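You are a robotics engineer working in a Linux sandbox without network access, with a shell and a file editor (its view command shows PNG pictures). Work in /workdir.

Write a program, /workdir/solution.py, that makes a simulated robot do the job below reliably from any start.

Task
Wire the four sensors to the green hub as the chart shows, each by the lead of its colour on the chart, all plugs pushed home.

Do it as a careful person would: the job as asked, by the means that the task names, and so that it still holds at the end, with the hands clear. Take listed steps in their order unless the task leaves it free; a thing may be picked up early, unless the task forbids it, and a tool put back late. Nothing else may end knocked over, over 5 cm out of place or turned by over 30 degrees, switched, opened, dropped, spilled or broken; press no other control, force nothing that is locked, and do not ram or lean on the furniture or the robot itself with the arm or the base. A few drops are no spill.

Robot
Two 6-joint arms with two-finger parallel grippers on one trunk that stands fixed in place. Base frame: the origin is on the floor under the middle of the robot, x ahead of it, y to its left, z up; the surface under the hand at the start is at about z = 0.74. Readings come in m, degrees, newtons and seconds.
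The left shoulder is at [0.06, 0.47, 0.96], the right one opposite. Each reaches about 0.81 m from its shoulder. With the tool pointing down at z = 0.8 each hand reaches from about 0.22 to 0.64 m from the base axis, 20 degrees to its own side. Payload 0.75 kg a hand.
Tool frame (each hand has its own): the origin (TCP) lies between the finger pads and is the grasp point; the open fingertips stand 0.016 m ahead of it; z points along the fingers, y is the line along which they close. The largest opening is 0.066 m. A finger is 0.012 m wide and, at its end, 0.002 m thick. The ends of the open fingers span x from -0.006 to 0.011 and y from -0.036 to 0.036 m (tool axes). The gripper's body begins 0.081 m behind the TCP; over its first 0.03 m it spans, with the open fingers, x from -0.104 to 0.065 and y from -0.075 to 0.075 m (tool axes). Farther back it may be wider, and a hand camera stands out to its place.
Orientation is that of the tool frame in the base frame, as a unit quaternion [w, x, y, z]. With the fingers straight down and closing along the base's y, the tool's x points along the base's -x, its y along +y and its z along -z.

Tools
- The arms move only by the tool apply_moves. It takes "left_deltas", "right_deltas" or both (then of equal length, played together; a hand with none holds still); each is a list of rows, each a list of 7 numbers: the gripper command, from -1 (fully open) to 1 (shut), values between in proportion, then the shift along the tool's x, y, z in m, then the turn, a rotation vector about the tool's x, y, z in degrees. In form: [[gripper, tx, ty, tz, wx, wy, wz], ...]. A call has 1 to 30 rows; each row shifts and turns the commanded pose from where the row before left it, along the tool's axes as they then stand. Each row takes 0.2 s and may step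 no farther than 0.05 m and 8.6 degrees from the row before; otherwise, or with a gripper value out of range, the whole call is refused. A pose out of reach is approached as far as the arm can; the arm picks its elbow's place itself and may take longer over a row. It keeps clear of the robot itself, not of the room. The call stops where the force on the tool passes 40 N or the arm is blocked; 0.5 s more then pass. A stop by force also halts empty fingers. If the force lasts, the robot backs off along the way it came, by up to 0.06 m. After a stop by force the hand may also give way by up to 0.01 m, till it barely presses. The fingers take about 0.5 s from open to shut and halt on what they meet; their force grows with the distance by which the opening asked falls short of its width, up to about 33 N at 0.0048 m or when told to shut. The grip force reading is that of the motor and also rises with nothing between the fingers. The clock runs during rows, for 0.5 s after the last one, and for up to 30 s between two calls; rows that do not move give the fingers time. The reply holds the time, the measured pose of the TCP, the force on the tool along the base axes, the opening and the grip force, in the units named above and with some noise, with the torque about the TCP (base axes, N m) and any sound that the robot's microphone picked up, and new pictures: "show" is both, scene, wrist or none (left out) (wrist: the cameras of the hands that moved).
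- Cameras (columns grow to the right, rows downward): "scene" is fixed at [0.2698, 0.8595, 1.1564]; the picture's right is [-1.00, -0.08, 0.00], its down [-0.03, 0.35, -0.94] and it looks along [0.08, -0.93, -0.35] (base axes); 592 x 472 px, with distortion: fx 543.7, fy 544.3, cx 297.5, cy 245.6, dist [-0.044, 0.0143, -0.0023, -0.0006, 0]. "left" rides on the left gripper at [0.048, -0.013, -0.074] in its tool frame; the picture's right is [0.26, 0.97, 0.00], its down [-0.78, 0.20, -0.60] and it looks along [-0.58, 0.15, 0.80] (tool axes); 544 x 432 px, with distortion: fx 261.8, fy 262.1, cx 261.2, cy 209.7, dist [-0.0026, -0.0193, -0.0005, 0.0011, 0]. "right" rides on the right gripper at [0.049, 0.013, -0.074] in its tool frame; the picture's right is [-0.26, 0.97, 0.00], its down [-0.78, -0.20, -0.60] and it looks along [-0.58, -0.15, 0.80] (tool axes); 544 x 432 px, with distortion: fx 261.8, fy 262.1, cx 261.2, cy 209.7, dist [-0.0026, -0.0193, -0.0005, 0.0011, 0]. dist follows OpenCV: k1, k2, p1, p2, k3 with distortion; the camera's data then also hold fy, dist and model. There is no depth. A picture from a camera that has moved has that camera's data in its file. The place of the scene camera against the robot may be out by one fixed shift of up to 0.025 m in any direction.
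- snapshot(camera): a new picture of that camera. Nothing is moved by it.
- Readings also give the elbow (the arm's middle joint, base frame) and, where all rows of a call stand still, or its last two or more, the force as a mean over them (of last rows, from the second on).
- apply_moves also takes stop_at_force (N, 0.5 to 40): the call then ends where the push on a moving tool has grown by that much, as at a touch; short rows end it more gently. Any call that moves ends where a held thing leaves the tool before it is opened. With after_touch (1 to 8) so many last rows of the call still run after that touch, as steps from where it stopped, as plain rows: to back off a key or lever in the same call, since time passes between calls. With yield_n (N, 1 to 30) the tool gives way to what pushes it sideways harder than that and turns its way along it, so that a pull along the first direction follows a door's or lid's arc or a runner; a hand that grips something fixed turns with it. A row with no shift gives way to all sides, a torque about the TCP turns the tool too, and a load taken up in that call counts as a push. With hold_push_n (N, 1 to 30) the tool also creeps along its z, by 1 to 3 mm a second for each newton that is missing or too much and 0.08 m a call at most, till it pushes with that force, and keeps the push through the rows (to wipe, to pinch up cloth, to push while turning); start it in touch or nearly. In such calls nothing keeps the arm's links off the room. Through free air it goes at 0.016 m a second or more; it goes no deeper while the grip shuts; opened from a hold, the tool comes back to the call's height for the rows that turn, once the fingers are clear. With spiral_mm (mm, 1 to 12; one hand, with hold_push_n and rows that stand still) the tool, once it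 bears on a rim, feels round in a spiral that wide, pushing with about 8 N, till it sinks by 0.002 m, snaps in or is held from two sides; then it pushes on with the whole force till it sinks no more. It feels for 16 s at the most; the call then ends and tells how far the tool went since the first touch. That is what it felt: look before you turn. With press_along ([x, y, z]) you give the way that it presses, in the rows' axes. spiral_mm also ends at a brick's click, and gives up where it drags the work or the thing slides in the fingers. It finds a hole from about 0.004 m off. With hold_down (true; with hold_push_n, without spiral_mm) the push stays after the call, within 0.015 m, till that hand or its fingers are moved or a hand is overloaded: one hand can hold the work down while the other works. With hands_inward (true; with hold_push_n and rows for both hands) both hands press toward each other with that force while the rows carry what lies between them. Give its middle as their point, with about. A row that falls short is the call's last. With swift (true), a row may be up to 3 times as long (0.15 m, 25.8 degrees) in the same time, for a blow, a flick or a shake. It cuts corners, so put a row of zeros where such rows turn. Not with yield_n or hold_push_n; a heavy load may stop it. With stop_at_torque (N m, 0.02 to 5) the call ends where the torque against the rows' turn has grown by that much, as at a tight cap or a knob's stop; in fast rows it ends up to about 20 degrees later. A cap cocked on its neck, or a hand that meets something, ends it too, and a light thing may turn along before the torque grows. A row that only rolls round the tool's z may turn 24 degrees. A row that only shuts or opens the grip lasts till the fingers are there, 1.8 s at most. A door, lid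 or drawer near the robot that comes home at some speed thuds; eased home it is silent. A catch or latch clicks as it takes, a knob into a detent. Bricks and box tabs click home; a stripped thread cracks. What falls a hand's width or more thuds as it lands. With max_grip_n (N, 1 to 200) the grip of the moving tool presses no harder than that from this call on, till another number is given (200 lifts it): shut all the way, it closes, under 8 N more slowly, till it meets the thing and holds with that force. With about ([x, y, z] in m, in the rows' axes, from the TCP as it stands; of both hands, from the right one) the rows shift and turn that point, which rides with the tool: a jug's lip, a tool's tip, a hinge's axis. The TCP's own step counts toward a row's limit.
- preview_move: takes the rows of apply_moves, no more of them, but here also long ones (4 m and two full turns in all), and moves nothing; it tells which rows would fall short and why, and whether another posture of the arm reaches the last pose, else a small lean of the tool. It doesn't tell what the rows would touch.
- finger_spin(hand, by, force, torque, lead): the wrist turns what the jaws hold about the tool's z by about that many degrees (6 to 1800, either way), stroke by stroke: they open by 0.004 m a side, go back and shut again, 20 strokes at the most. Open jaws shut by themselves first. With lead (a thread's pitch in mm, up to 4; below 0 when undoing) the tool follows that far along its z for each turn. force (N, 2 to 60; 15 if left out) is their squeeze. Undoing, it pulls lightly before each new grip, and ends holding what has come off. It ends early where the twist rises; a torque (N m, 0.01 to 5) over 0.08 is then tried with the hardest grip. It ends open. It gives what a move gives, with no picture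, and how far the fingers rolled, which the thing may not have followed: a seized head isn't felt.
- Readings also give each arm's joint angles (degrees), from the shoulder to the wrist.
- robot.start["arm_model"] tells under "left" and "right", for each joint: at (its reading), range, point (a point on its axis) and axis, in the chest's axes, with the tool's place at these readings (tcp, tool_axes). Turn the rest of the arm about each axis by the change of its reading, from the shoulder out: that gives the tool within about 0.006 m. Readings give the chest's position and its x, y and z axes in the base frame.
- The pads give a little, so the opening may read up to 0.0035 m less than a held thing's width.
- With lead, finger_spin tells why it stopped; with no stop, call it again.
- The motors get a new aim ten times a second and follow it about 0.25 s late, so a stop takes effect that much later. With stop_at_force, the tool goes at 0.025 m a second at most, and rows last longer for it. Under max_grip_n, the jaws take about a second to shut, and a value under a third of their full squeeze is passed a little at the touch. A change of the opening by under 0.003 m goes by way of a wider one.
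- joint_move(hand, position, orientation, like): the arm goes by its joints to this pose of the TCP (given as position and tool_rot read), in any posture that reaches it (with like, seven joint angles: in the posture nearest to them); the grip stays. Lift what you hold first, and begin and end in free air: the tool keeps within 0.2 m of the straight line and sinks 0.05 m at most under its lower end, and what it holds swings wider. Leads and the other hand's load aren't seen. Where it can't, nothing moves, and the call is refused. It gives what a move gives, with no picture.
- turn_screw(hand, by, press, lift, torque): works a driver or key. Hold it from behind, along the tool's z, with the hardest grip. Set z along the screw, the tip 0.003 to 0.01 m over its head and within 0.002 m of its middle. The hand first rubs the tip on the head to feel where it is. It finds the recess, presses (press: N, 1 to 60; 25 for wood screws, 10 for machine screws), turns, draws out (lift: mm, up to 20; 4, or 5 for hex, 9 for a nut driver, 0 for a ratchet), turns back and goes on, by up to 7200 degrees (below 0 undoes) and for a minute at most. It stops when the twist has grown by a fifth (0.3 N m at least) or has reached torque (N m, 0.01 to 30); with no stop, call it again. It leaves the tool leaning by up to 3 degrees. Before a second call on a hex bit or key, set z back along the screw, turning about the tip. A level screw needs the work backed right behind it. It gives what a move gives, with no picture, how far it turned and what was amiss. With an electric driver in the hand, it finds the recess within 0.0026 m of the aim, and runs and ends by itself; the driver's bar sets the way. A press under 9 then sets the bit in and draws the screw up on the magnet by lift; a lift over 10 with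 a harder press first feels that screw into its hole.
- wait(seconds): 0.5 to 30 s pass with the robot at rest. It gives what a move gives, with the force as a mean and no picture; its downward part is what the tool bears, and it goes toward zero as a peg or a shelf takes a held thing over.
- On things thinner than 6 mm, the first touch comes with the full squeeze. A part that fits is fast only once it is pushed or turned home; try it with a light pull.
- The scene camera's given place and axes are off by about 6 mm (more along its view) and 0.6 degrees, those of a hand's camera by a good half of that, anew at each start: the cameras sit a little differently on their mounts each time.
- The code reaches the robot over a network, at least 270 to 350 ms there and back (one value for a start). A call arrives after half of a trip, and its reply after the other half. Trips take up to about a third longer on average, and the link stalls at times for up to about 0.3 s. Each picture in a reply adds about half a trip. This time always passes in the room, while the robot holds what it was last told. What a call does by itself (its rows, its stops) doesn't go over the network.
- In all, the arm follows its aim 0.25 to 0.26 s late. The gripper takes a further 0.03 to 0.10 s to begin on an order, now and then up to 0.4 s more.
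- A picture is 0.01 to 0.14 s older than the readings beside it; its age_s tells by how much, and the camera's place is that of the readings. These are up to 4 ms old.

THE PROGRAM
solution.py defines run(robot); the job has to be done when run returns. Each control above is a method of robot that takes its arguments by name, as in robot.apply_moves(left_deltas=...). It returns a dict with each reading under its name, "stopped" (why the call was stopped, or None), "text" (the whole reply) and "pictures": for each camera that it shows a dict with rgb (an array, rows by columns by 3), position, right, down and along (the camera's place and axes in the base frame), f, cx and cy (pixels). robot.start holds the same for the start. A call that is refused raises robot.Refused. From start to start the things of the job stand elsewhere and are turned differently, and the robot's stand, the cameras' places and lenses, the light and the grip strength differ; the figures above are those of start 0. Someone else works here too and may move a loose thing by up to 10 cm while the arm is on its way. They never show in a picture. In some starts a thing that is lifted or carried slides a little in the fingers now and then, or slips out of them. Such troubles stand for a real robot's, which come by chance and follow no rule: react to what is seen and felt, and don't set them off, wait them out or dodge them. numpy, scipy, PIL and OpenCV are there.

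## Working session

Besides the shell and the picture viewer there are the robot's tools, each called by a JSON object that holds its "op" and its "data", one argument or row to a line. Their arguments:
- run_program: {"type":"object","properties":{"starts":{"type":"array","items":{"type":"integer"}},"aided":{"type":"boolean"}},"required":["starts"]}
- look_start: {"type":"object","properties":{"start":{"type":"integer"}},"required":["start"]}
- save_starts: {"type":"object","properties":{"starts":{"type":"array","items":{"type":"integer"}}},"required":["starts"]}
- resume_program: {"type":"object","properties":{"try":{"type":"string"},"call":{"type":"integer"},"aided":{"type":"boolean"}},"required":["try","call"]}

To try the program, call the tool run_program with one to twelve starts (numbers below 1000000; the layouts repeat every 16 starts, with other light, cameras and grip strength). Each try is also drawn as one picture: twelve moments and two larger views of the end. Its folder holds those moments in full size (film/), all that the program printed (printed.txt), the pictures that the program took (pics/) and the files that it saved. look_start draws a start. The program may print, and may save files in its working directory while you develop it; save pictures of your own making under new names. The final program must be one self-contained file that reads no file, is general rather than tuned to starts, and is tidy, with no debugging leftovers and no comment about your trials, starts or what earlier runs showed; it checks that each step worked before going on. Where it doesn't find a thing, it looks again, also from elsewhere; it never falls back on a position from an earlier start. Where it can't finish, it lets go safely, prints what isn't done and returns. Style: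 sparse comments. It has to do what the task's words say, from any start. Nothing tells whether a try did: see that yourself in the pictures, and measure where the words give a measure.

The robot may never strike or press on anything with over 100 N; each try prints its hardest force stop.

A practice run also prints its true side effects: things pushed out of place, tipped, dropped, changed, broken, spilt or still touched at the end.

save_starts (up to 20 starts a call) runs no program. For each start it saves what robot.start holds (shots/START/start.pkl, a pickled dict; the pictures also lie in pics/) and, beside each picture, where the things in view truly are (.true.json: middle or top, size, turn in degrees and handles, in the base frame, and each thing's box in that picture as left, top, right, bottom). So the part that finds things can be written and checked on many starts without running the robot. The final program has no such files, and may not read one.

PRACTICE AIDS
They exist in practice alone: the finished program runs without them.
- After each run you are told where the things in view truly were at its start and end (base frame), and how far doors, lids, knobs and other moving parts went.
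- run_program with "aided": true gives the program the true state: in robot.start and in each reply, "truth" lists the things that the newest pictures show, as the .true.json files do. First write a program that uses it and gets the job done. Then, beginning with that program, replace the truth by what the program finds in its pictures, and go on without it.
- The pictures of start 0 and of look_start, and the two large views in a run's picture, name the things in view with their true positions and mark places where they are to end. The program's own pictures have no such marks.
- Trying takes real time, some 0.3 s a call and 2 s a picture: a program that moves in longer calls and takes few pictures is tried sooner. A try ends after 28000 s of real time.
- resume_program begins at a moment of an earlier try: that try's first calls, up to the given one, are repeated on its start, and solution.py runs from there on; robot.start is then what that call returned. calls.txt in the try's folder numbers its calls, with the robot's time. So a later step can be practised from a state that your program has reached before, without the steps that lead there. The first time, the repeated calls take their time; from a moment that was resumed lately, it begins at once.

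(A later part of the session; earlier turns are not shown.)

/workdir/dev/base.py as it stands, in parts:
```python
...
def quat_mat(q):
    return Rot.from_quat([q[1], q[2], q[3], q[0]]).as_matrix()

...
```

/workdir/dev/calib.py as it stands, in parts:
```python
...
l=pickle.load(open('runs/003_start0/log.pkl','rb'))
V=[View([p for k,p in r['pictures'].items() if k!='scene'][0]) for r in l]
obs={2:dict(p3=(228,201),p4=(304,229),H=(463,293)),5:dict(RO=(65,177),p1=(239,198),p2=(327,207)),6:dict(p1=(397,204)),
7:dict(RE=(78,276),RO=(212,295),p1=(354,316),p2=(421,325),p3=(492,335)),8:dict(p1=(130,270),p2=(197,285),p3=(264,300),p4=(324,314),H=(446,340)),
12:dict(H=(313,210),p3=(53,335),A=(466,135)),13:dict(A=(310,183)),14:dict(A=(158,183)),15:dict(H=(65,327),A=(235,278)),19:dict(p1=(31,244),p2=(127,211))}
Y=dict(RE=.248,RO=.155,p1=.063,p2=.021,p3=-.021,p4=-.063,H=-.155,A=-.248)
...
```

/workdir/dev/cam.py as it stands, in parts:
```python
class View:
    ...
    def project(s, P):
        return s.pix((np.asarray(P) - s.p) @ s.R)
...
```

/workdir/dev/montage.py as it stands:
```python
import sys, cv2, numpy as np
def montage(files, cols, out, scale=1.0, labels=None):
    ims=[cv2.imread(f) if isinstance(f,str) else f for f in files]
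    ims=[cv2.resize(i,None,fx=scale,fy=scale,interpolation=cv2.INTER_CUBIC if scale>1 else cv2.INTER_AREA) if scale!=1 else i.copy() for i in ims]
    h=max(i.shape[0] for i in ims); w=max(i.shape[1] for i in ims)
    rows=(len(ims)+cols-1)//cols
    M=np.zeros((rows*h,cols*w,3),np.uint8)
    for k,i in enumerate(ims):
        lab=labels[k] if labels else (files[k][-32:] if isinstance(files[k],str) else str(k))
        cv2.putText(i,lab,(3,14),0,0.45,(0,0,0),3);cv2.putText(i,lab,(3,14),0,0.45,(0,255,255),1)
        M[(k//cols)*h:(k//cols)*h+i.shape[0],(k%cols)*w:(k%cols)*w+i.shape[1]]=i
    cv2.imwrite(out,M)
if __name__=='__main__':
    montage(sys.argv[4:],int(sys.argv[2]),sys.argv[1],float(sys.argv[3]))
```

View /workdir/out/a.png

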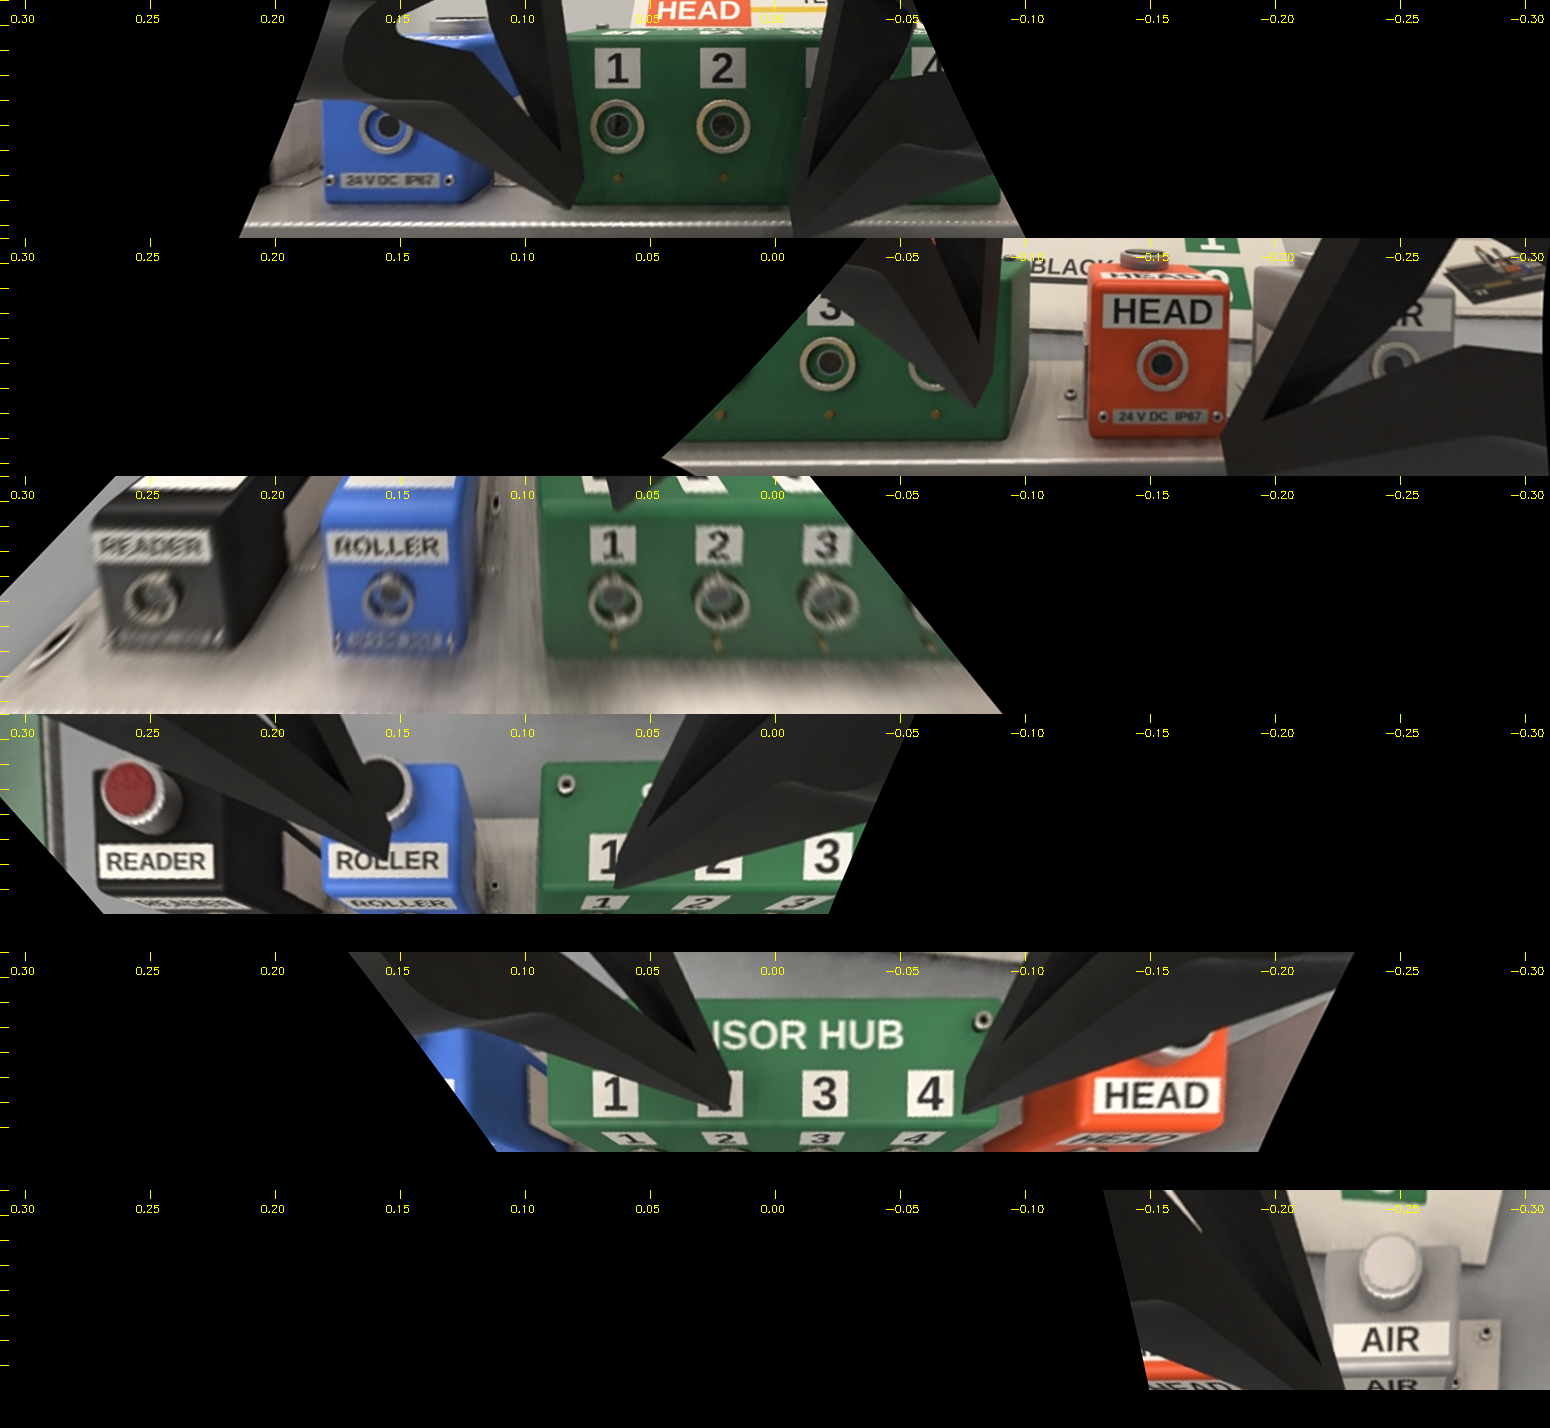

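```bash
cd /workdir; cat > dev/calib2.py <<'E'
exec(open('dev/calib.py').read().split("if __name__")[0])
PAR=dict(yRE=.248,yRO=.155,yH=-.155,yA=-.248,sx=0.0001,sz=0.0001,hw=.009,hz0=.0148,hz1=.0308,sw=.0233,sz0=.0145,sz1=.0275,ro=.0106,ri=.0083,rx=-.0005,
  ht=.035,htw=.009,hx0=.0044,hx1=.023,st=.036,stw=.023,sx0=.005,sx1=.019,hole=.0045,sro=.0106,sri=.0083)
def model(m):
    P,N,F,CH=[],[],[],[]
    def rect(c,a,b,ha,hb,face):
        for u,v,hu,hv in ((a,b,ha,hb),(b,a,hb,ha)):
            for s in (-1,1):
                for t in np.linspace(-.8,.8,6):
                    P.append(c+s*hu*u+t*hv*v); N.append(-s*u); F.append(face); CH.append(0)
    X,Yv,Z=np.eye(3)
    def circ(c,r,s,ch,n=20):
        for a in np.linspace(0,2*np.pi,n,endpoint=False):
            d=np.cos(a)*Yv+np.sin(a)*Z; P.append(c+r*d); N.append(s*d); F.append(-X); CH.append(ch)
    for y in (.063,.021,-.021,-.063):
        rect(np.array([0,y,(m['hz0']+m['hz1'])/2]),Yv,Z,m['hw'],(m['hz1']-m['hz0'])/2,-X)
        rect(np.array([(m['hx0']+m['hx1'])/2,y,m['ht']]),Yv,X,m['htw'],(m['hx1']-m['hx0'])/2,Z)
        circ(np.array([m['rx'],y,0]),m['ro'],-1,0); circ(np.array([m['rx'],y,0]),m['ri'],1,0)
    for k in ('yRE','yRO','yH','yA'):
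        o=np.array([m['sx'],m[k],m['sz']])
        rect(o+[0,0,(m['sz0']+m['sz1'])/2],Yv,Z,m['sw'],(m['sz1']-m['sz0'])/2,-X)
        rect(o+[(m['sx0']+m['sx1'])/2,0,m['st']],Yv,X,m['stw'],(m['sx1']-m['sx0'])/2,Z)
        circ(o+[m['rx'],0,0],m['sro'],-1,0); circ(o+[m['rx'],0,0],m['sri'],1,0)
        if k!='yRE': circ(o,m['hole'],1,1,12)
    return map(np.array,(P,N,F,CH))
def search(v,P,N,F,CH,rng):
    uv=v.project(P); d=P-v.p; d/=np.linalg.norm(d,axis=1)[:,None]
    T=v.project(P+np.cross(N,F)*1e-4)-uv; n=np.c_[-T[:,1],T[:,0]]; n/=np.linalg.norm(n,axis=1)[:,None]+1e-12
    n*=np.sign(((v.project(P+N*1e-4)-uv)*n).sum(1))[:,None]
    ok=((d*F).sum(1)<-.35)&(uv>4).all(1)&(uv<[v.w-5,v.h-5]).all(1)&(((P-v.p)@v.R)[:,2]>.03)
    ts=np.arange(-rng-1,rng+1.01,.25); S=uv[:,None]+n[:,None]*ts[None,:,None]
    prof=np.where(CH[:,None]==0,map_coordinates(v.lo,[S[...,1],S[...,0]],order=1),map_coordinates(v.hi,[S[...,1],S[...,0]],order=1))
    g=prof[:,8:]-prof[:,:-8]; ts=ts[4:-4]
    k=g.argmax(1); a=np.arange(len(k)); ok&=(k>0)&(k<len(ts)-1)&(g[a,k]>14)
    k=np.clip(k,1,len(ts)-2); off=ts[k]+.25*.5*(g[a,k-1]-g[a,k+1])/np.minimum(g[a,k-1]-2*g[a,k]+g[a,k+1],-1e-6)
    fm=map_coordinates(v.fm,[uv[:,1],uv[:,0]],order=0); ok&=fm==0
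    return ok,uv+n*off[:,None],n
use=list(obs)
for side,ids in (('l',range(0,10)),('r',range(10,18))):
    m=np.max([V[i].rgb.max(2) for i in ids],0)<75
    m=cv2.dilate(cv2.morphologyEx(m.astype(np.uint8),cv2.MORPH_OPEN,np.ones((3,3))),np.ones((9,9)))
    for i in ids: V[i].fm=m
V[19].fm=np.zeros_like(V[0].fm)
X={}
for i,v in enumerate(V):
    f=cv2.GaussianBlur(v.rgb.astype(np.float32),(0,0),.7); v.lo,v.hi=f.min(2),f.max(2)
    v.p0,v.R0=v.p.copy(),v.R.copy()
def setv(v,x): v.p=Rr.T@(v.p0+x[:3]-O); v.R=Rr.T@Rot.from_rotvec(x[3:]).as_matrix()@v.R0
for i in use:
    v=V[i]
    def f(x):
        setv(v,x); return np.r_[np.concatenate([v.project([0,Y[n],0])-(np.array([543,431])-u) for n,u in obs[i].items()]),x[:3]/.01,x[3:]/.04]
    X[i]=least_squares(f,np.zeros(6)).x
X[6]=X[5].copy();X[13]=X[12].copy();X[14]=X[12].copy()
for i in (6,13,14):
    v=V[i];x0=X[i].copy()
    def f(x):
        setv(v,x); return np.r_[np.concatenate([v.project([0,Y[n],0])-(np.array([543,431])-u) for n,u in obs[i].items()]),(x-x0)[:3]/.01,(x-x0)[3:]/.04]
    X[i]=least_squares(f,x0).x
keys=list(PAR)
for it,rng in enumerate((6,5,4,3,3,2,2,2,2)):
    M=list(model(PAR)); D={}
    for i in use: setv(V[i],X[i]); D[i]=search(V[i],*M,rng)
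    free=it>=3
    def f(z):
        m=dict(zip(keys,z[6*len(use):])) if free else PAR
        P=next(model(m)) if free else M[0]; out=[]
        for j,i in enumerate(use):
            setv(V[i],z[6*j:6*j+6]); ok,e,n=D[i]
            out+= [((V[i].project(P[ok])-e[ok])*n[ok]).sum(1), z[6*j:6*j+3]/.05, z[6*j+3:6*j+6]/.2]
        return np.concatenate(out)
    z=np.r_[np.concatenate([X[i] for i in use]),[PAR[k] for k in keys] if free else []]
    r=least_squares(f,z,loss='cauchy',f_scale=rng/6,x_scale=.001,max_nfev=12)
    for j,i in enumerate(use): X[i]=r.x[6*j:6*j+6]
    if free: PAR=dict(zip(keys,r.x[6*len(use):]))
    print(it,len(r.fun),np.median(abs(r.fun)))
print({k:round(float(v)*1e3,2) for k,v in PAR.items()})
ims=[]
for i in use:
    v=V[i]; setv(v,X[i]); ok,e,n=search(v,*model(PAR),2); P=next(model(PAR))
    im=cv2.resize(v.rgb[:,:,::-1],None,fx=1.2,fy=1.2)
    for u,o in zip(v.project(P),ok): cv2.circle(im,(int((u[0]+.5)*1.2),int((u[1]+.5)*1.2)),1,(0,255,0) if o else (0,0,255),-1)
    ims.append(im[::-1,::-1].copy())
    side='left' if i<10 or i>17 else 'right'
    tp=np.array(l[i][side+'_position']); dR=Rot.from_rotvec(X[i][3:]).as_matrix(); tR=quat_mat(l[i][side+'_tool_rot'])
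    print(i,side,ok.sum(),'tcp err',np.round((v.p0+X[i][:3]+dR@(tp-v.p0)-tp)*1e3,1),'rot',np.round(np.degrees(X[i][3:]),2),'tool',np.round(tR.T@np.degrees(X[i][3:]),2),l[i][side+'_joint angles'])
montage(ims[:6],3,'out/a.png',1,[str(i) for i in use])
v=V[19]
for t in l[19]['truth']:
    if 'plug' in t['name']: print(t['name'],np.round(np.array([543,431])-v.project(Rr.T@(t['centre']-O))))
E
time python3 dev/calib2.py
```

```text
0 1258 0.3631728047406724
1 1205 0.33909618094914623
2 1221 0.3157982931307908
3 1205 0.19253636714345784
4 1240 0.19318919297871295
5 1237 0.15520008888797882
6 1240 0.15552883694410582
7 1223 0.15768038865379042
8 1226 0.15750939108830997
{'yRE': 255.88, 'yRO': 155.35, 'yH': -155.41, 'yA': -256.27, 'sx': 0.16, 'sz': -0.17, 'hw': 9.12, 'hz0': 14.84, 'hz1': 31.08, 'sw': 25.29, 'sz0': 15.0, 'sz1': 29.21, 'ro': 10.69, 'ri': 8.2, 'rx': -1.2, 'ht': 37.37, 'htw': 9.18, 'hx0': 3.47, 'hx1': 21.87, 'st': 35.42, 'stw': 25.25, 'sx0': 5.49, 'sx1': 20.0, 'hole': 4.4, 'sro': 10.72, 'sri': 8.24}
2 left 174 tcp err [ 3.9  1.7 -3. ] rot [ 1.75  0.69 -0.45] tool [-1.34  0.95  1.02] [49.9, 44.3, 0.0, 78.7, -23.8, 27.6, 66.1]
5 left 170 tcp err [ 5.8  2.  -0.7] rot [ 1.77  0.59 -0.09] tool [-1.44  0.8   0.9 ] [46.1, 40.8, 0.0, 87.9, -34.4, 34.0, 65.0]
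6 left 63 tcp err [ 6.9  1.4 -1.4] rot [ 1.81 -0.02 -0.01] tool [-1.58  0.17  0.87] [38.9, 36.2, 0.0, 99.5, -38.9, 25.1, 65.2]
7 left 81 tcp err [ 2.9 -2.2  4.9] rot [ 1.07  1.54 -1.24] tool [-0.91  1.64  1.25] [31.4, 42.5, 0.0, 60.9, 0.0, 76.6, 25.4]
8 left 101 tcp err [ 0.7 -0.2  3.2] rot [ 1.14  1.24 -1.59] tool [-1.01  1.71  1.19] [36.9, 56.9, 0.0, 34.7, 12.9, 81.1, 29.7]
12 right 161 tcp err [ 15.6 -16.7  -6.1] rot [-2.46  0.54  0.2 ] tool [ 2.11  0.31 -1.36] [53.1, 44.8, 0.0, 77.1, -33.7, 34.9, 87.4]
13 right 82 tcp err [ 12.  -18.2  -5.7] rot [-2.38  0.75  0.18] tool [ 2.05  0.51 -1.35] [49.0, 40.4, 0.0, 88.8, -38.5, 40.3, 82.3]
14 right 42 tcp err [ 10.9 -19.1  -5.8] rot [-2.15 -0.01 -0.14] tool [ 1.93 -0.22 -0.92] [43.6, 33.7, 0.0, 105.0, -47.5, 30.7, 88.5]
15 right 117 tcp err [  4.7 -12.7  -4.7] rot [0.07 1.47 1.67] tool [ 0.08  1.48 -1.66] [33.6, 36.8, 0.0, 70.9, 0.4, 72.1, 39.5]
19 left 173 tcp err [ 5.1 -0.9 -1. ] rot [-0.25  1.58 -2.17] tool [2.48 0.09 1.05] [36.2, 32.6, 0.0, 100.1, 41.6, 29.8, -74.6]
pink plug [681. 622.]
pink plug [681. 622.]
teal plug [363. 251.]
teal plug [310. 257.]
yellow plug [390. 391.]
yellow plug [274. 361.]
black plug [496. 273.]
black plug [438. 246.]
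real	0m16.388s
user	0m21.589s
sys	0m0.140s
```

View /workdir/out/a.png

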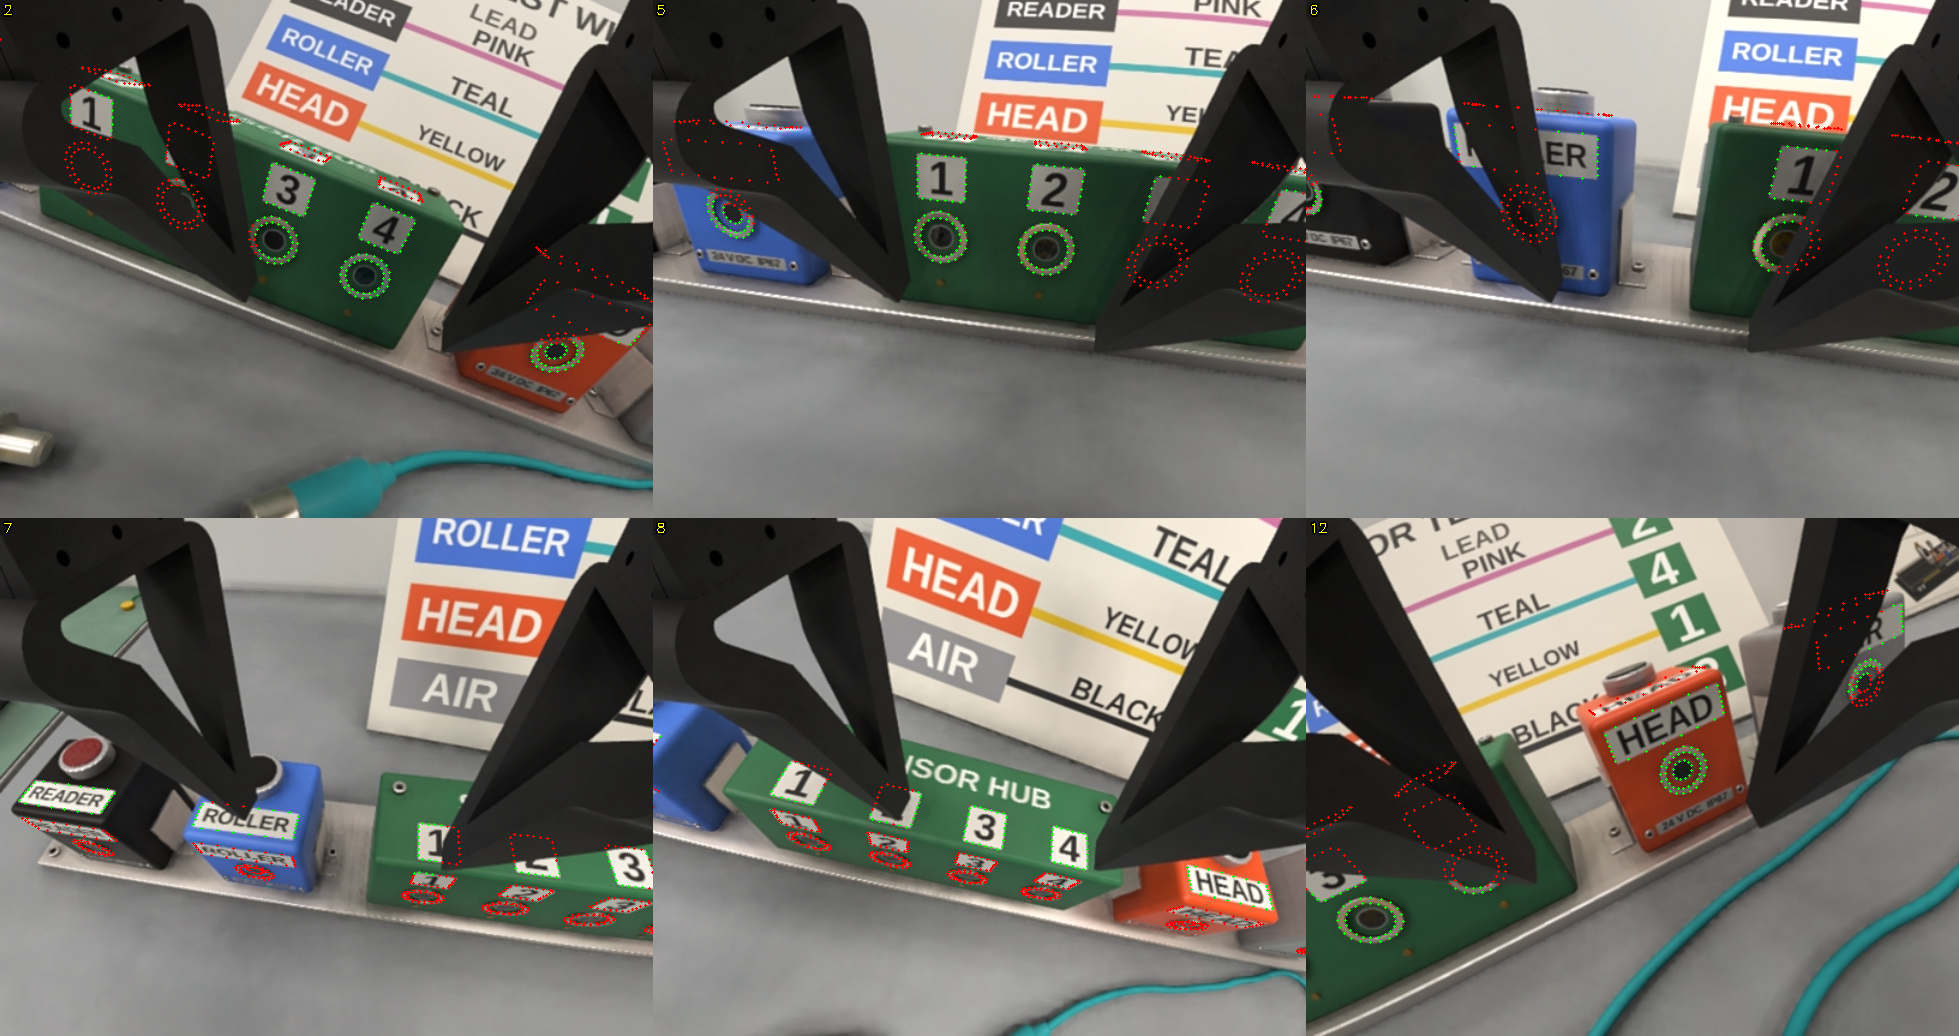

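```bash
cd /workdir; mkdir -p src; cat > src/00_head.py <<'E'
import cv2
import numpy as np
from scipy.ndimage import map_coordinates
from scipy.optimize import least_squares
from scipy.spatial.transform import Rotation as Rot

EX, EY, EZ = np.eye(3)
TABLE = 0.74


def unit(v):
    return v / (np.linalg.norm(v, axis=-1, keepdims=True) + 1e-12)


def turn(axis, degrees):
    return Rot.from_rotvec(np.asarray(axis) * np.radians(degrees)).as_matrix()


def rotvec(R):
    return Rot.from_matrix(R).as_rotvec()


def frame(R=np.eye(3), p=(0, 0, 0)):
    T = np.eye(4)
    T[:3, :3], T[:3, 3] = R, p
    return T


def inv(T):
    return frame(T[:3, :3].T, -T[:3, :3].T @ T[:3, 3])


def apply(T, P):
    return np.asarray(P) @ T[:3, :3].T + T[:3, 3]


def step(x):
    """The frame of a shift x[:3] and a rotation vector x[3:]."""
    return frame(Rot.from_rotvec(x[3:]).as_matrix(), x[:3])


def gap(A, B):
    """Shift and rotation vector from frame A to frame B, in A's axes."""
    D = inv(A) @ B
    return np.r_[D[:3, 3], rotvec(D[:3, :3])]


def heading(v):
    return np.degrees(np.arctan2(v[1], v[0]))


def wrap(degrees):
    return (degrees + 180) % 360 - 180

E
cat > src/10_view.py <<'E'

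# ---------------------------------------------------------------- pictures

HUES = {'orange': (12, 15), 'yellow': (46, 13), 'green': (142, 22),
        'teal': (183, 15), 'blue': (221, 16), 'pink': (322, 24)}


class View:
    """A picture and its camera. T takes camera axes (right, down, along) to the base frame."""

    def __init__(self, pic):
        rgb = np.asarray(pic['rgb'], np.float32)
        self.h, self.w = rgb.shape[:2]
        axes = np.column_stack([pic['right'], pic['down'], pic['along']])
        self.T = frame(Rot.from_matrix(axes).as_matrix(), pic['position'])
        self.K = np.array([[pic['f'], 0, pic['cx']], [0, pic.get('fy', pic['f']), pic['cy']], [0, 0, 1.0]])
        self.dist = np.array(pic.get('dist', np.zeros(5)), float)
        flat = rgb[::3, ::3].reshape(-1, 3)
        hi, lo = flat.max(1), flat.min(1)
        grey = flat[(hi > 70) & (hi < 245) & (hi - lo < 0.22 * hi)]
        if len(grey) > 200:
            rgb = rgb / np.median(grey / grey.mean(1, keepdims=True), axis=0).astype(np.float32)
        self.rgb = cv2.GaussianBlur(rgb, (0, 0), 0.7)
        self.lo, self.hi = self.rgb.min(2), self.rgb.max(2)
        hsv = cv2.cvtColor(self.rgb, cv2.COLOR_RGB2HSV)
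        self.hue, self.sat = hsv[..., 0], hsv[..., 1]
        self.masks = {}

    def mask(self, colour):
        """How well each pixel fits a colour, from 0 to 1."""
        if colour not in self.masks:
            if colour == 'black':
                m = ramp(self.hi, 85, 60) * ramp(self.hi - self.lo, 26, 16)
            elif colour == 'grey':
                m = ramp(self.hi, 50, 70) * ramp(self.sat, 0.3, 0.2)
            else:
                hue, width = HUES[colour]
                m = (ramp(np.abs(wrap(self.hue - hue)), width + 5, width - 3)
                     * ramp(self.sat, 0.2, 0.36) * ramp(self.hi - self.lo, 12, 24))
            self.masks[colour] = m.astype(np.float32)
        return self.masks[colour]

    def project(self, P, T=None):
        T = self.T if T is None else T
        C = (np.asarray(P) - T[:3, 3]) @ T[:3, :3]
        z = np.maximum(C[..., 2], 1e-4)
        x, y = np.clip(C[..., 0] / z, -3, 3), np.clip(C[..., 1] / z, -3, 3)
        k1, k2, p1, p2, k3 = self.dist
        r2 = np.minimum(x * x + y * y, 2.2)
        g = 1 + r2 * (k1 + r2 * (k2 + r2 * k3))
        u = x * g + 2 * p1 * x * y + p2 * (r2 + 2 * x * x)
        v = y * g + p1 * (r2 + 2 * y * y) + 2 * p2 * x * y
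        return np.stack([self.K[0, 0] * u + self.K[0, 2], self.K[1, 1] * v + self.K[1, 2]], -1)

    def rays(self, uv):
        n = cv2.undistortPoints(np.asarray(uv, float).reshape(-1, 1, 2), self.K, self.dist)[:, 0]
        return np.c_[n, np.ones(len(n))] @ self.T[:3, :3].T

    def on_level(self, uv, z):
        d = self.rays(uv)
        return self.T[:3, 3] + d * ((z - self.T[2, 3]) / np.minimum(d[:, 2], -1e-3))[:, None]

    def inside(self, uv, margin=2):
        return ((uv >= margin) & (uv <= [self.w - 1 - margin, self.h - 1 - margin])).all(-1)


def ramp(x, zero, one):
    return np.clip((x - zero) / (one - zero), 0, 1)


def sample(image, uv, order=1):
    return map_coordinates(image, [uv[..., 1], uv[..., 0]], order=order, mode='constant')

E
cat > src/20_rail.py <<'E'

# ---------------------------------------------------------------- the rail
# Rail frame: origin on the hub's face, midway between the ports; x into the sockets, z up.

SOCKET_Z = TABLE + 0.040
PORTS = {1: 0.063, 2: 0.021, 3: -0.021, 4: -0.063}
SENSORS = {'black': 0.255, 'blue': 0.155, 'orange': -0.155, 'grey': -0.255}
HUB_TOP, SENSOR_TOP = 0.036, 0.036
BOX_COLOURS = ['green'] + list(SENSORS)


def rail_edges():
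    """Points on the edges of labels and socket rings: place, way to the bright side, face normal, box."""
    rows = []

    def label(centre, a, b, half_a, half_b, face, box):
        for u, v, hu, hv in ((a, b, half_a, half_b), (b, a, half_b, half_a)):
            for s in (-1, 1):
                for t in np.linspace(-0.8, 0.8, 10 if hv > 0.02 else 5):
                    rows.append(np.r_[centre + s * hu * u + t * hv * v, -s * u, face, box])

    def ring(y, box):
        for radius, s in ((0.0106, -1), (0.0083, 1)):
            for a in np.linspace(0, 2 * np.pi, 16, endpoint=False):
                d = np.cos(a) * EY + np.sin(a) * EZ
                rows.append(np.r_[[-0.0012, y, 0] + radius * d, s * d, -EX, box])

    for y in PORTS.values():
        label(np.array([0, y, 0.023]), EY, EZ, 0.0091, 0.0081, -EX, 0)
        label(np.array([0.013, y, HUB_TOP]), EY, EX, 0.0091, 0.0091, EZ, 0)
        ring(y, 0)
    for box, y in enumerate(SENSORS.values(), 1):
        label(np.array([0, y, 0.022]), EY, EZ, 0.0251, 0.0071, -EX, box)
        label(np.array([0.0125, y, SENSOR_TOP]), EY, EX, 0.0251, 0.0071, EZ, box)
        ring(y, box)
    rows = np.array(rows)
    return rows[:, :3], rows[:, 3:6], rows[:, 6:9], rows[:, 9].astype(int)


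EDGE_P, EDGE_N, EDGE_FACE, EDGE_BOX = rail_edges()


def rail_guess(views):
    """Coarse rail frame from the colours of the boxes, searched over the whole bench."""
    boxes = {'green': (0, 0.088), 'blue': (SENSORS['blue'], 0.026), 'orange': (SENSORS['orange'], 0.026)}
    probes = []
    for colour, (y, half) in boxes.items():
        ys = y + np.linspace(-0.85, 0.85, 9 if half > 0.05 else 3) * half
        P = [(x, v, z) for v in ys for x, z in ((0, -0.018), (0, 0.01), (0.002, 0.035), (0.028, 0.036), (0.046, 0.036))]
        P += [(x, y + s * (half + 0.022), z) for s in (-1, 1) for x, z in ((0.01, 0.036), (0.04, 0.036))]
        P += [(x, v, z) for v in ys for x, z in ((-0.012, -0.034), (0.068, 0.036))]
        weight = np.r_[np.ones(5 * len(ys)), np.full(4, -1.0), np.full(2 * len(ys), -1.0)]
        probes.append((colour, np.array(P), weight / np.sqrt(len(ys))))
    maps = [{c: cv2.GaussianBlur(v.mask(c), (0, 0), 2.5) for c in boxes} for v in views]

    def best(xs, ys, yaws):
        grid = np.stack(np.meshgrid(xs, ys, [SOCKET_Z]), -1).reshape(-1, 1, 3)
        found = []
        for yaw in yaws:
            score = sum(sample(m[c], v.project(grid + P @ turn(EZ, yaw).T), 0) @ w
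                        for v, m in zip(views, maps) for c, P, w in probes)
            found.append((score.max(), *grid[score.argmax(), 0, :2], yaw))
        return max(found)

    _, x, y, yaw = best(np.arange(0.38, 0.70, 0.012), np.arange(-0.28, 0.28, 0.012), np.arange(-28, 29, 4))
    near = np.linspace(-1, 1, 9)
    _, x, y, yaw = best(x + 0.012 * near, y + 0.012 * near, yaw + 4 * near)
    return frame(turn(EZ, yaw), [x, y, SOCKET_Z])


def fit_rail(view, T0, reach=16):
    """The camera's pose in the rail frame from the label and ring edges, starting at T0.

    Returns the pose, the edge points used (place, pixel, normal) and the share of them that fit.
    """
    C = apply(inv(T0), EDGE_P)
    uv = view.project(EDGE_P, T0)
    facing = -(unit(EDGE_P - T0[:3, 3]) * EDGE_FACE).sum(1)
    seen = (C[:, 2] > 0.03) & view.inside(uv, -reach) & (facing > 0.22) & (facing > 1.3 * C[:, 2])
    if seen.sum() < 25:
        return None
    P, N, F, box, uv = EDGE_P[seen], EDGE_N[seen], EDGE_FACE[seen], EDGE_BOX[seen], uv[seen]
    n = unit(view.project(P + 1e-4 * np.cross(N, F), T0) - uv) @ [[0, 1], [-1, 0]]
    n *= np.sign(((view.project(P + 1e-4 * N, T0) - uv) * n).sum(1))[:, None]
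    level = np.log(view.lo + 25)

    def strength(at):
        """Contrast across the edge at pixels (point, trial, 2), where its dark side has the box's colour."""
        m = n[:, None]
        rise = sample(level, at + m) - sample(level, at - m)
        for b, colour in enumerate(BOX_COLOURS):
            k = box == b
            rise[k] *= 0.15 + 0.85 * sample(view.mask(colour), at[k] - 2 * m[k], 0)
            rise[k] *= 2.5 if colour == 'grey' else 1
        return rise * view.inside(at, 3)

    shifts = np.stack(np.meshgrid(*[np.arange(-reach, reach + 1, 1.5)] * 2), -1).reshape(-1, 2)
    score = np.clip(strength(uv[:, None] + shifts), 0, 0.3).sum(0)
    shift = shifts[np.argmax(score * (1 - 0.2 * (shifts ** 2).sum(1) / reach ** 2))]
    prior = np.r_[[0.006] * 3, [0.025] * 3]
    at, x = uv + shift, np.zeros(6)
    for span in (5, 4, 3, 2, 1.5, 1.5):
        ts = np.arange(-span, span + 0.01, 0.25)
        g = strength(at[:, None] + n[:, None] * ts[:, None])
        k = np.argmax(np.minimum(g, 0.5) * (1 - 0.4 * (ts / span) ** 2), axis=1)
        e = at + n * ts[k, None]
        ok = g[np.arange(len(k)), k] > 0.1
        fine = np.arange(-1.5, 1.51, 0.25)
        line = e[:, None] + n[:, None] * fine[:, None]
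        rise = sample(view.lo, line + 0.8 * n[:, None]) - sample(view.lo, line - 0.8 * n[:, None])
        w = np.maximum(rise - 0.75 * rise.max(1, keepdims=True), 0) + 1e-9
        e = e + n * (w @ fine / w.sum(1))[:, None]
        ok &= rise[:, 1:-1].max(1) > rise[:, [0, -1]].max(1)
        if ok.sum() < 20:
            return None
        x = robust_fit(lambda x: ((view.project(P[ok], T0 @ step(x)) - e[ok]) * n[ok]).sum(1), x, prior, span / 4)
        at = view.project(P, T0 @ step(x))
    ok &= np.abs(((at - e) * n).sum(1)) < 0.8
    return T0 @ step(x), (P[ok], e[ok], n[ok]), ok.sum() / max(view.inside(at).sum(), 1)


def robust_fit(misfit, x, prior, scale, rounds=3):
    """Gauss-Newton on pixel misfits with Cauchy weights and a zero-mean prior on x."""
    for _ in range(rounds):
        r = misfit(x)
        J = np.stack([(misfit(x + d) - r) / 1e-3 for d in np.diag(1e-3 * prior)], 1)
        W = 1 / (1 + (r / scale) ** 2) / (2 * scale) ** 2
        x = x - prior * np.linalg.solve((J.T * W) @ J + np.eye(len(x)), (J.T * W) @ r + x / prior)
    return x

E
cat > dev/lib.py <<'E'
import glob, pickle, sys, json, time, os
sys.path.insert(0,'/workdir/dev')
from montage import montage
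for _f in sorted(glob.glob('/workdir/src/*.py')):
    exec(compile(open(_f).read(),_f,'exec'))
def bgr(v): return np.clip(v.rgb[:,:,::-1],0,255).astype(np.uint8).copy()
def dots(im,uv,col,s=1,r=1):
    for u in np.reshape(uv,(-1,2)):
        if np.abs(u).max()<5000: cv2.circle(im,(int((u[0]+.5)*s),int((u[1]+.5)*s)),r,col,-1)
def up(im): return im[::-1,::-1].copy()
E
cat > /tmp/t.py <<'E'
exec(open('dev/lib.py').read())
ims=[]
for s in range(16):
    st=pickle.load(open(f'shots/{s}/start.pkl','rb'))
    vs={c:View(p) for c,p in st['pictures'].items()}
    t=time.time(); G=rail_guess(list(vs.values())); t=time.time()-t
    out=f'{s} {t:.1f}s guess {G[:2,3].round(3)} {heading(G[:,0]):.0f}'
    for c,v in vs.items():
        r=fit_rail(v,inv(G)@v.T,24)
        im=bgr(v)
        if r:
            W=v.T@inv(r[0]); out+=f' | {c} n={len(r[1][0])} {r[2]:.2f} {W[:3,3].round(3)} {heading(W[:,0]):.1f}'
            dots(im,v.project(EDGE_P,r[0]),(0,0,255)); dots(im,r[1][1],(0,255,0))
        if s in (1,3,4): ims.append(im)
    print(out)
montage(ims,3,'out/a.png')
E
python3 /tmp/t.py
```

```text
0 0.6s guess [0.551 0.08 ] 1 | right n=71 0.15 [0.53  0.088 0.784] 1.4 | left n=108 0.50 [0.533 0.074 0.782] 0.8
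1 0.4s guess [ 0.542 -0.067] -2 | right n=138 0.29 [ 0.54  -0.068  0.792] -4.5 | left n=180 0.34 [ 0.504 -0.064  0.774] -1.9
2 0.4s guess [0.518 0.095] -6 | right n=167 0.31 [0.52  0.092 0.778] -4.9 | left n=33 0.28 [0.521 0.087 0.782] -4.8
3 0.4s guess [ 0.431 -0.073] 1 | right n=109 0.68 [ 0.434 -0.075  0.771] 1.9 | left n=102 0.40 [ 0.409 -0.072  0.777] -0.3
4 0.5s guess [ 0.536 -0.058] -4 | right n=68 0.57 [ 0.529 -0.064  0.783] -2.5 | left n=129 0.27 [ 0.536 -0.054  0.795] -1.0
5 0.4s guess [ 0.509 -0.064] 1 | right n=143 0.33 [ 0.51  -0.06   0.778] 1.9 | left n=163 0.35 [ 0.521 -0.06   0.78 ] 3.1
6 0.5s guess [0.56  0.002] -1 | right n=147 0.31 [ 0.529 -0.03   0.769] -3.4 | left n=187 0.35 [ 0.517 -0.02   0.777] -2.3
7 0.4s guess [0.551 0.065] 0 | right n=188 0.33 [0.536 0.066 0.788] 0.4 | left n=158 0.57 [0.533 0.107 0.778] 0.4
8 0.4s guess [0.527 0.062] -4 | right n=154 0.30 [0.52  0.035 0.774] -2.7 | left n=174 0.34 [0.525 0.064 0.779] -3.1
9 0.4s guess [0.53 0.02] 0 | right n=173 0.38 [0.525 0.014 0.791] -1.3 | left n=86 0.34 [0.513 0.017 0.786] 0.9
10 0.4s guess [0.527 0.035] -8 | right n=89 0.17 [0.53  0.035 0.772] -5.8 | left n=81 0.17 [0.509 0.055 0.77 ] -4.7
11 0.4s guess [ 0.518 -0.115] 0 | right n=116 0.69 [ 0.522 -0.11   0.781] 0.6 | left n=183 0.39 [ 0.513 -0.12   0.78 ] -2.5
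12 0.4s guess [ 0.527 -0.016] 3 | right n=195 0.35 [ 0.526 -0.022  0.779] 2.6 | left n=205 0.42 [ 0.525 -0.006  0.774] 1.4
13 0.4s guess [ 0.533 -0.016] 1 | right n=156 0.33 [ 0.512 -0.012  0.775] 2.4 | left n=115 0.25 [ 0.519 -0.016  0.777] 2.9
14 0.4s guess [0.533 0.005] 0 | right n=178 0.36 [ 0.521 -0.004  0.775] -0.5 | left n=221 0.41 [0.528 0.002 0.782] 0.1
15 0.4s guess [ 0.539 -0.025] -1 | right n=66 0.14 [ 0.537 -0.033  0.786] -0.9 | left n=137 0.29 [ 0.536 -0.027  0.791] -1.6
```

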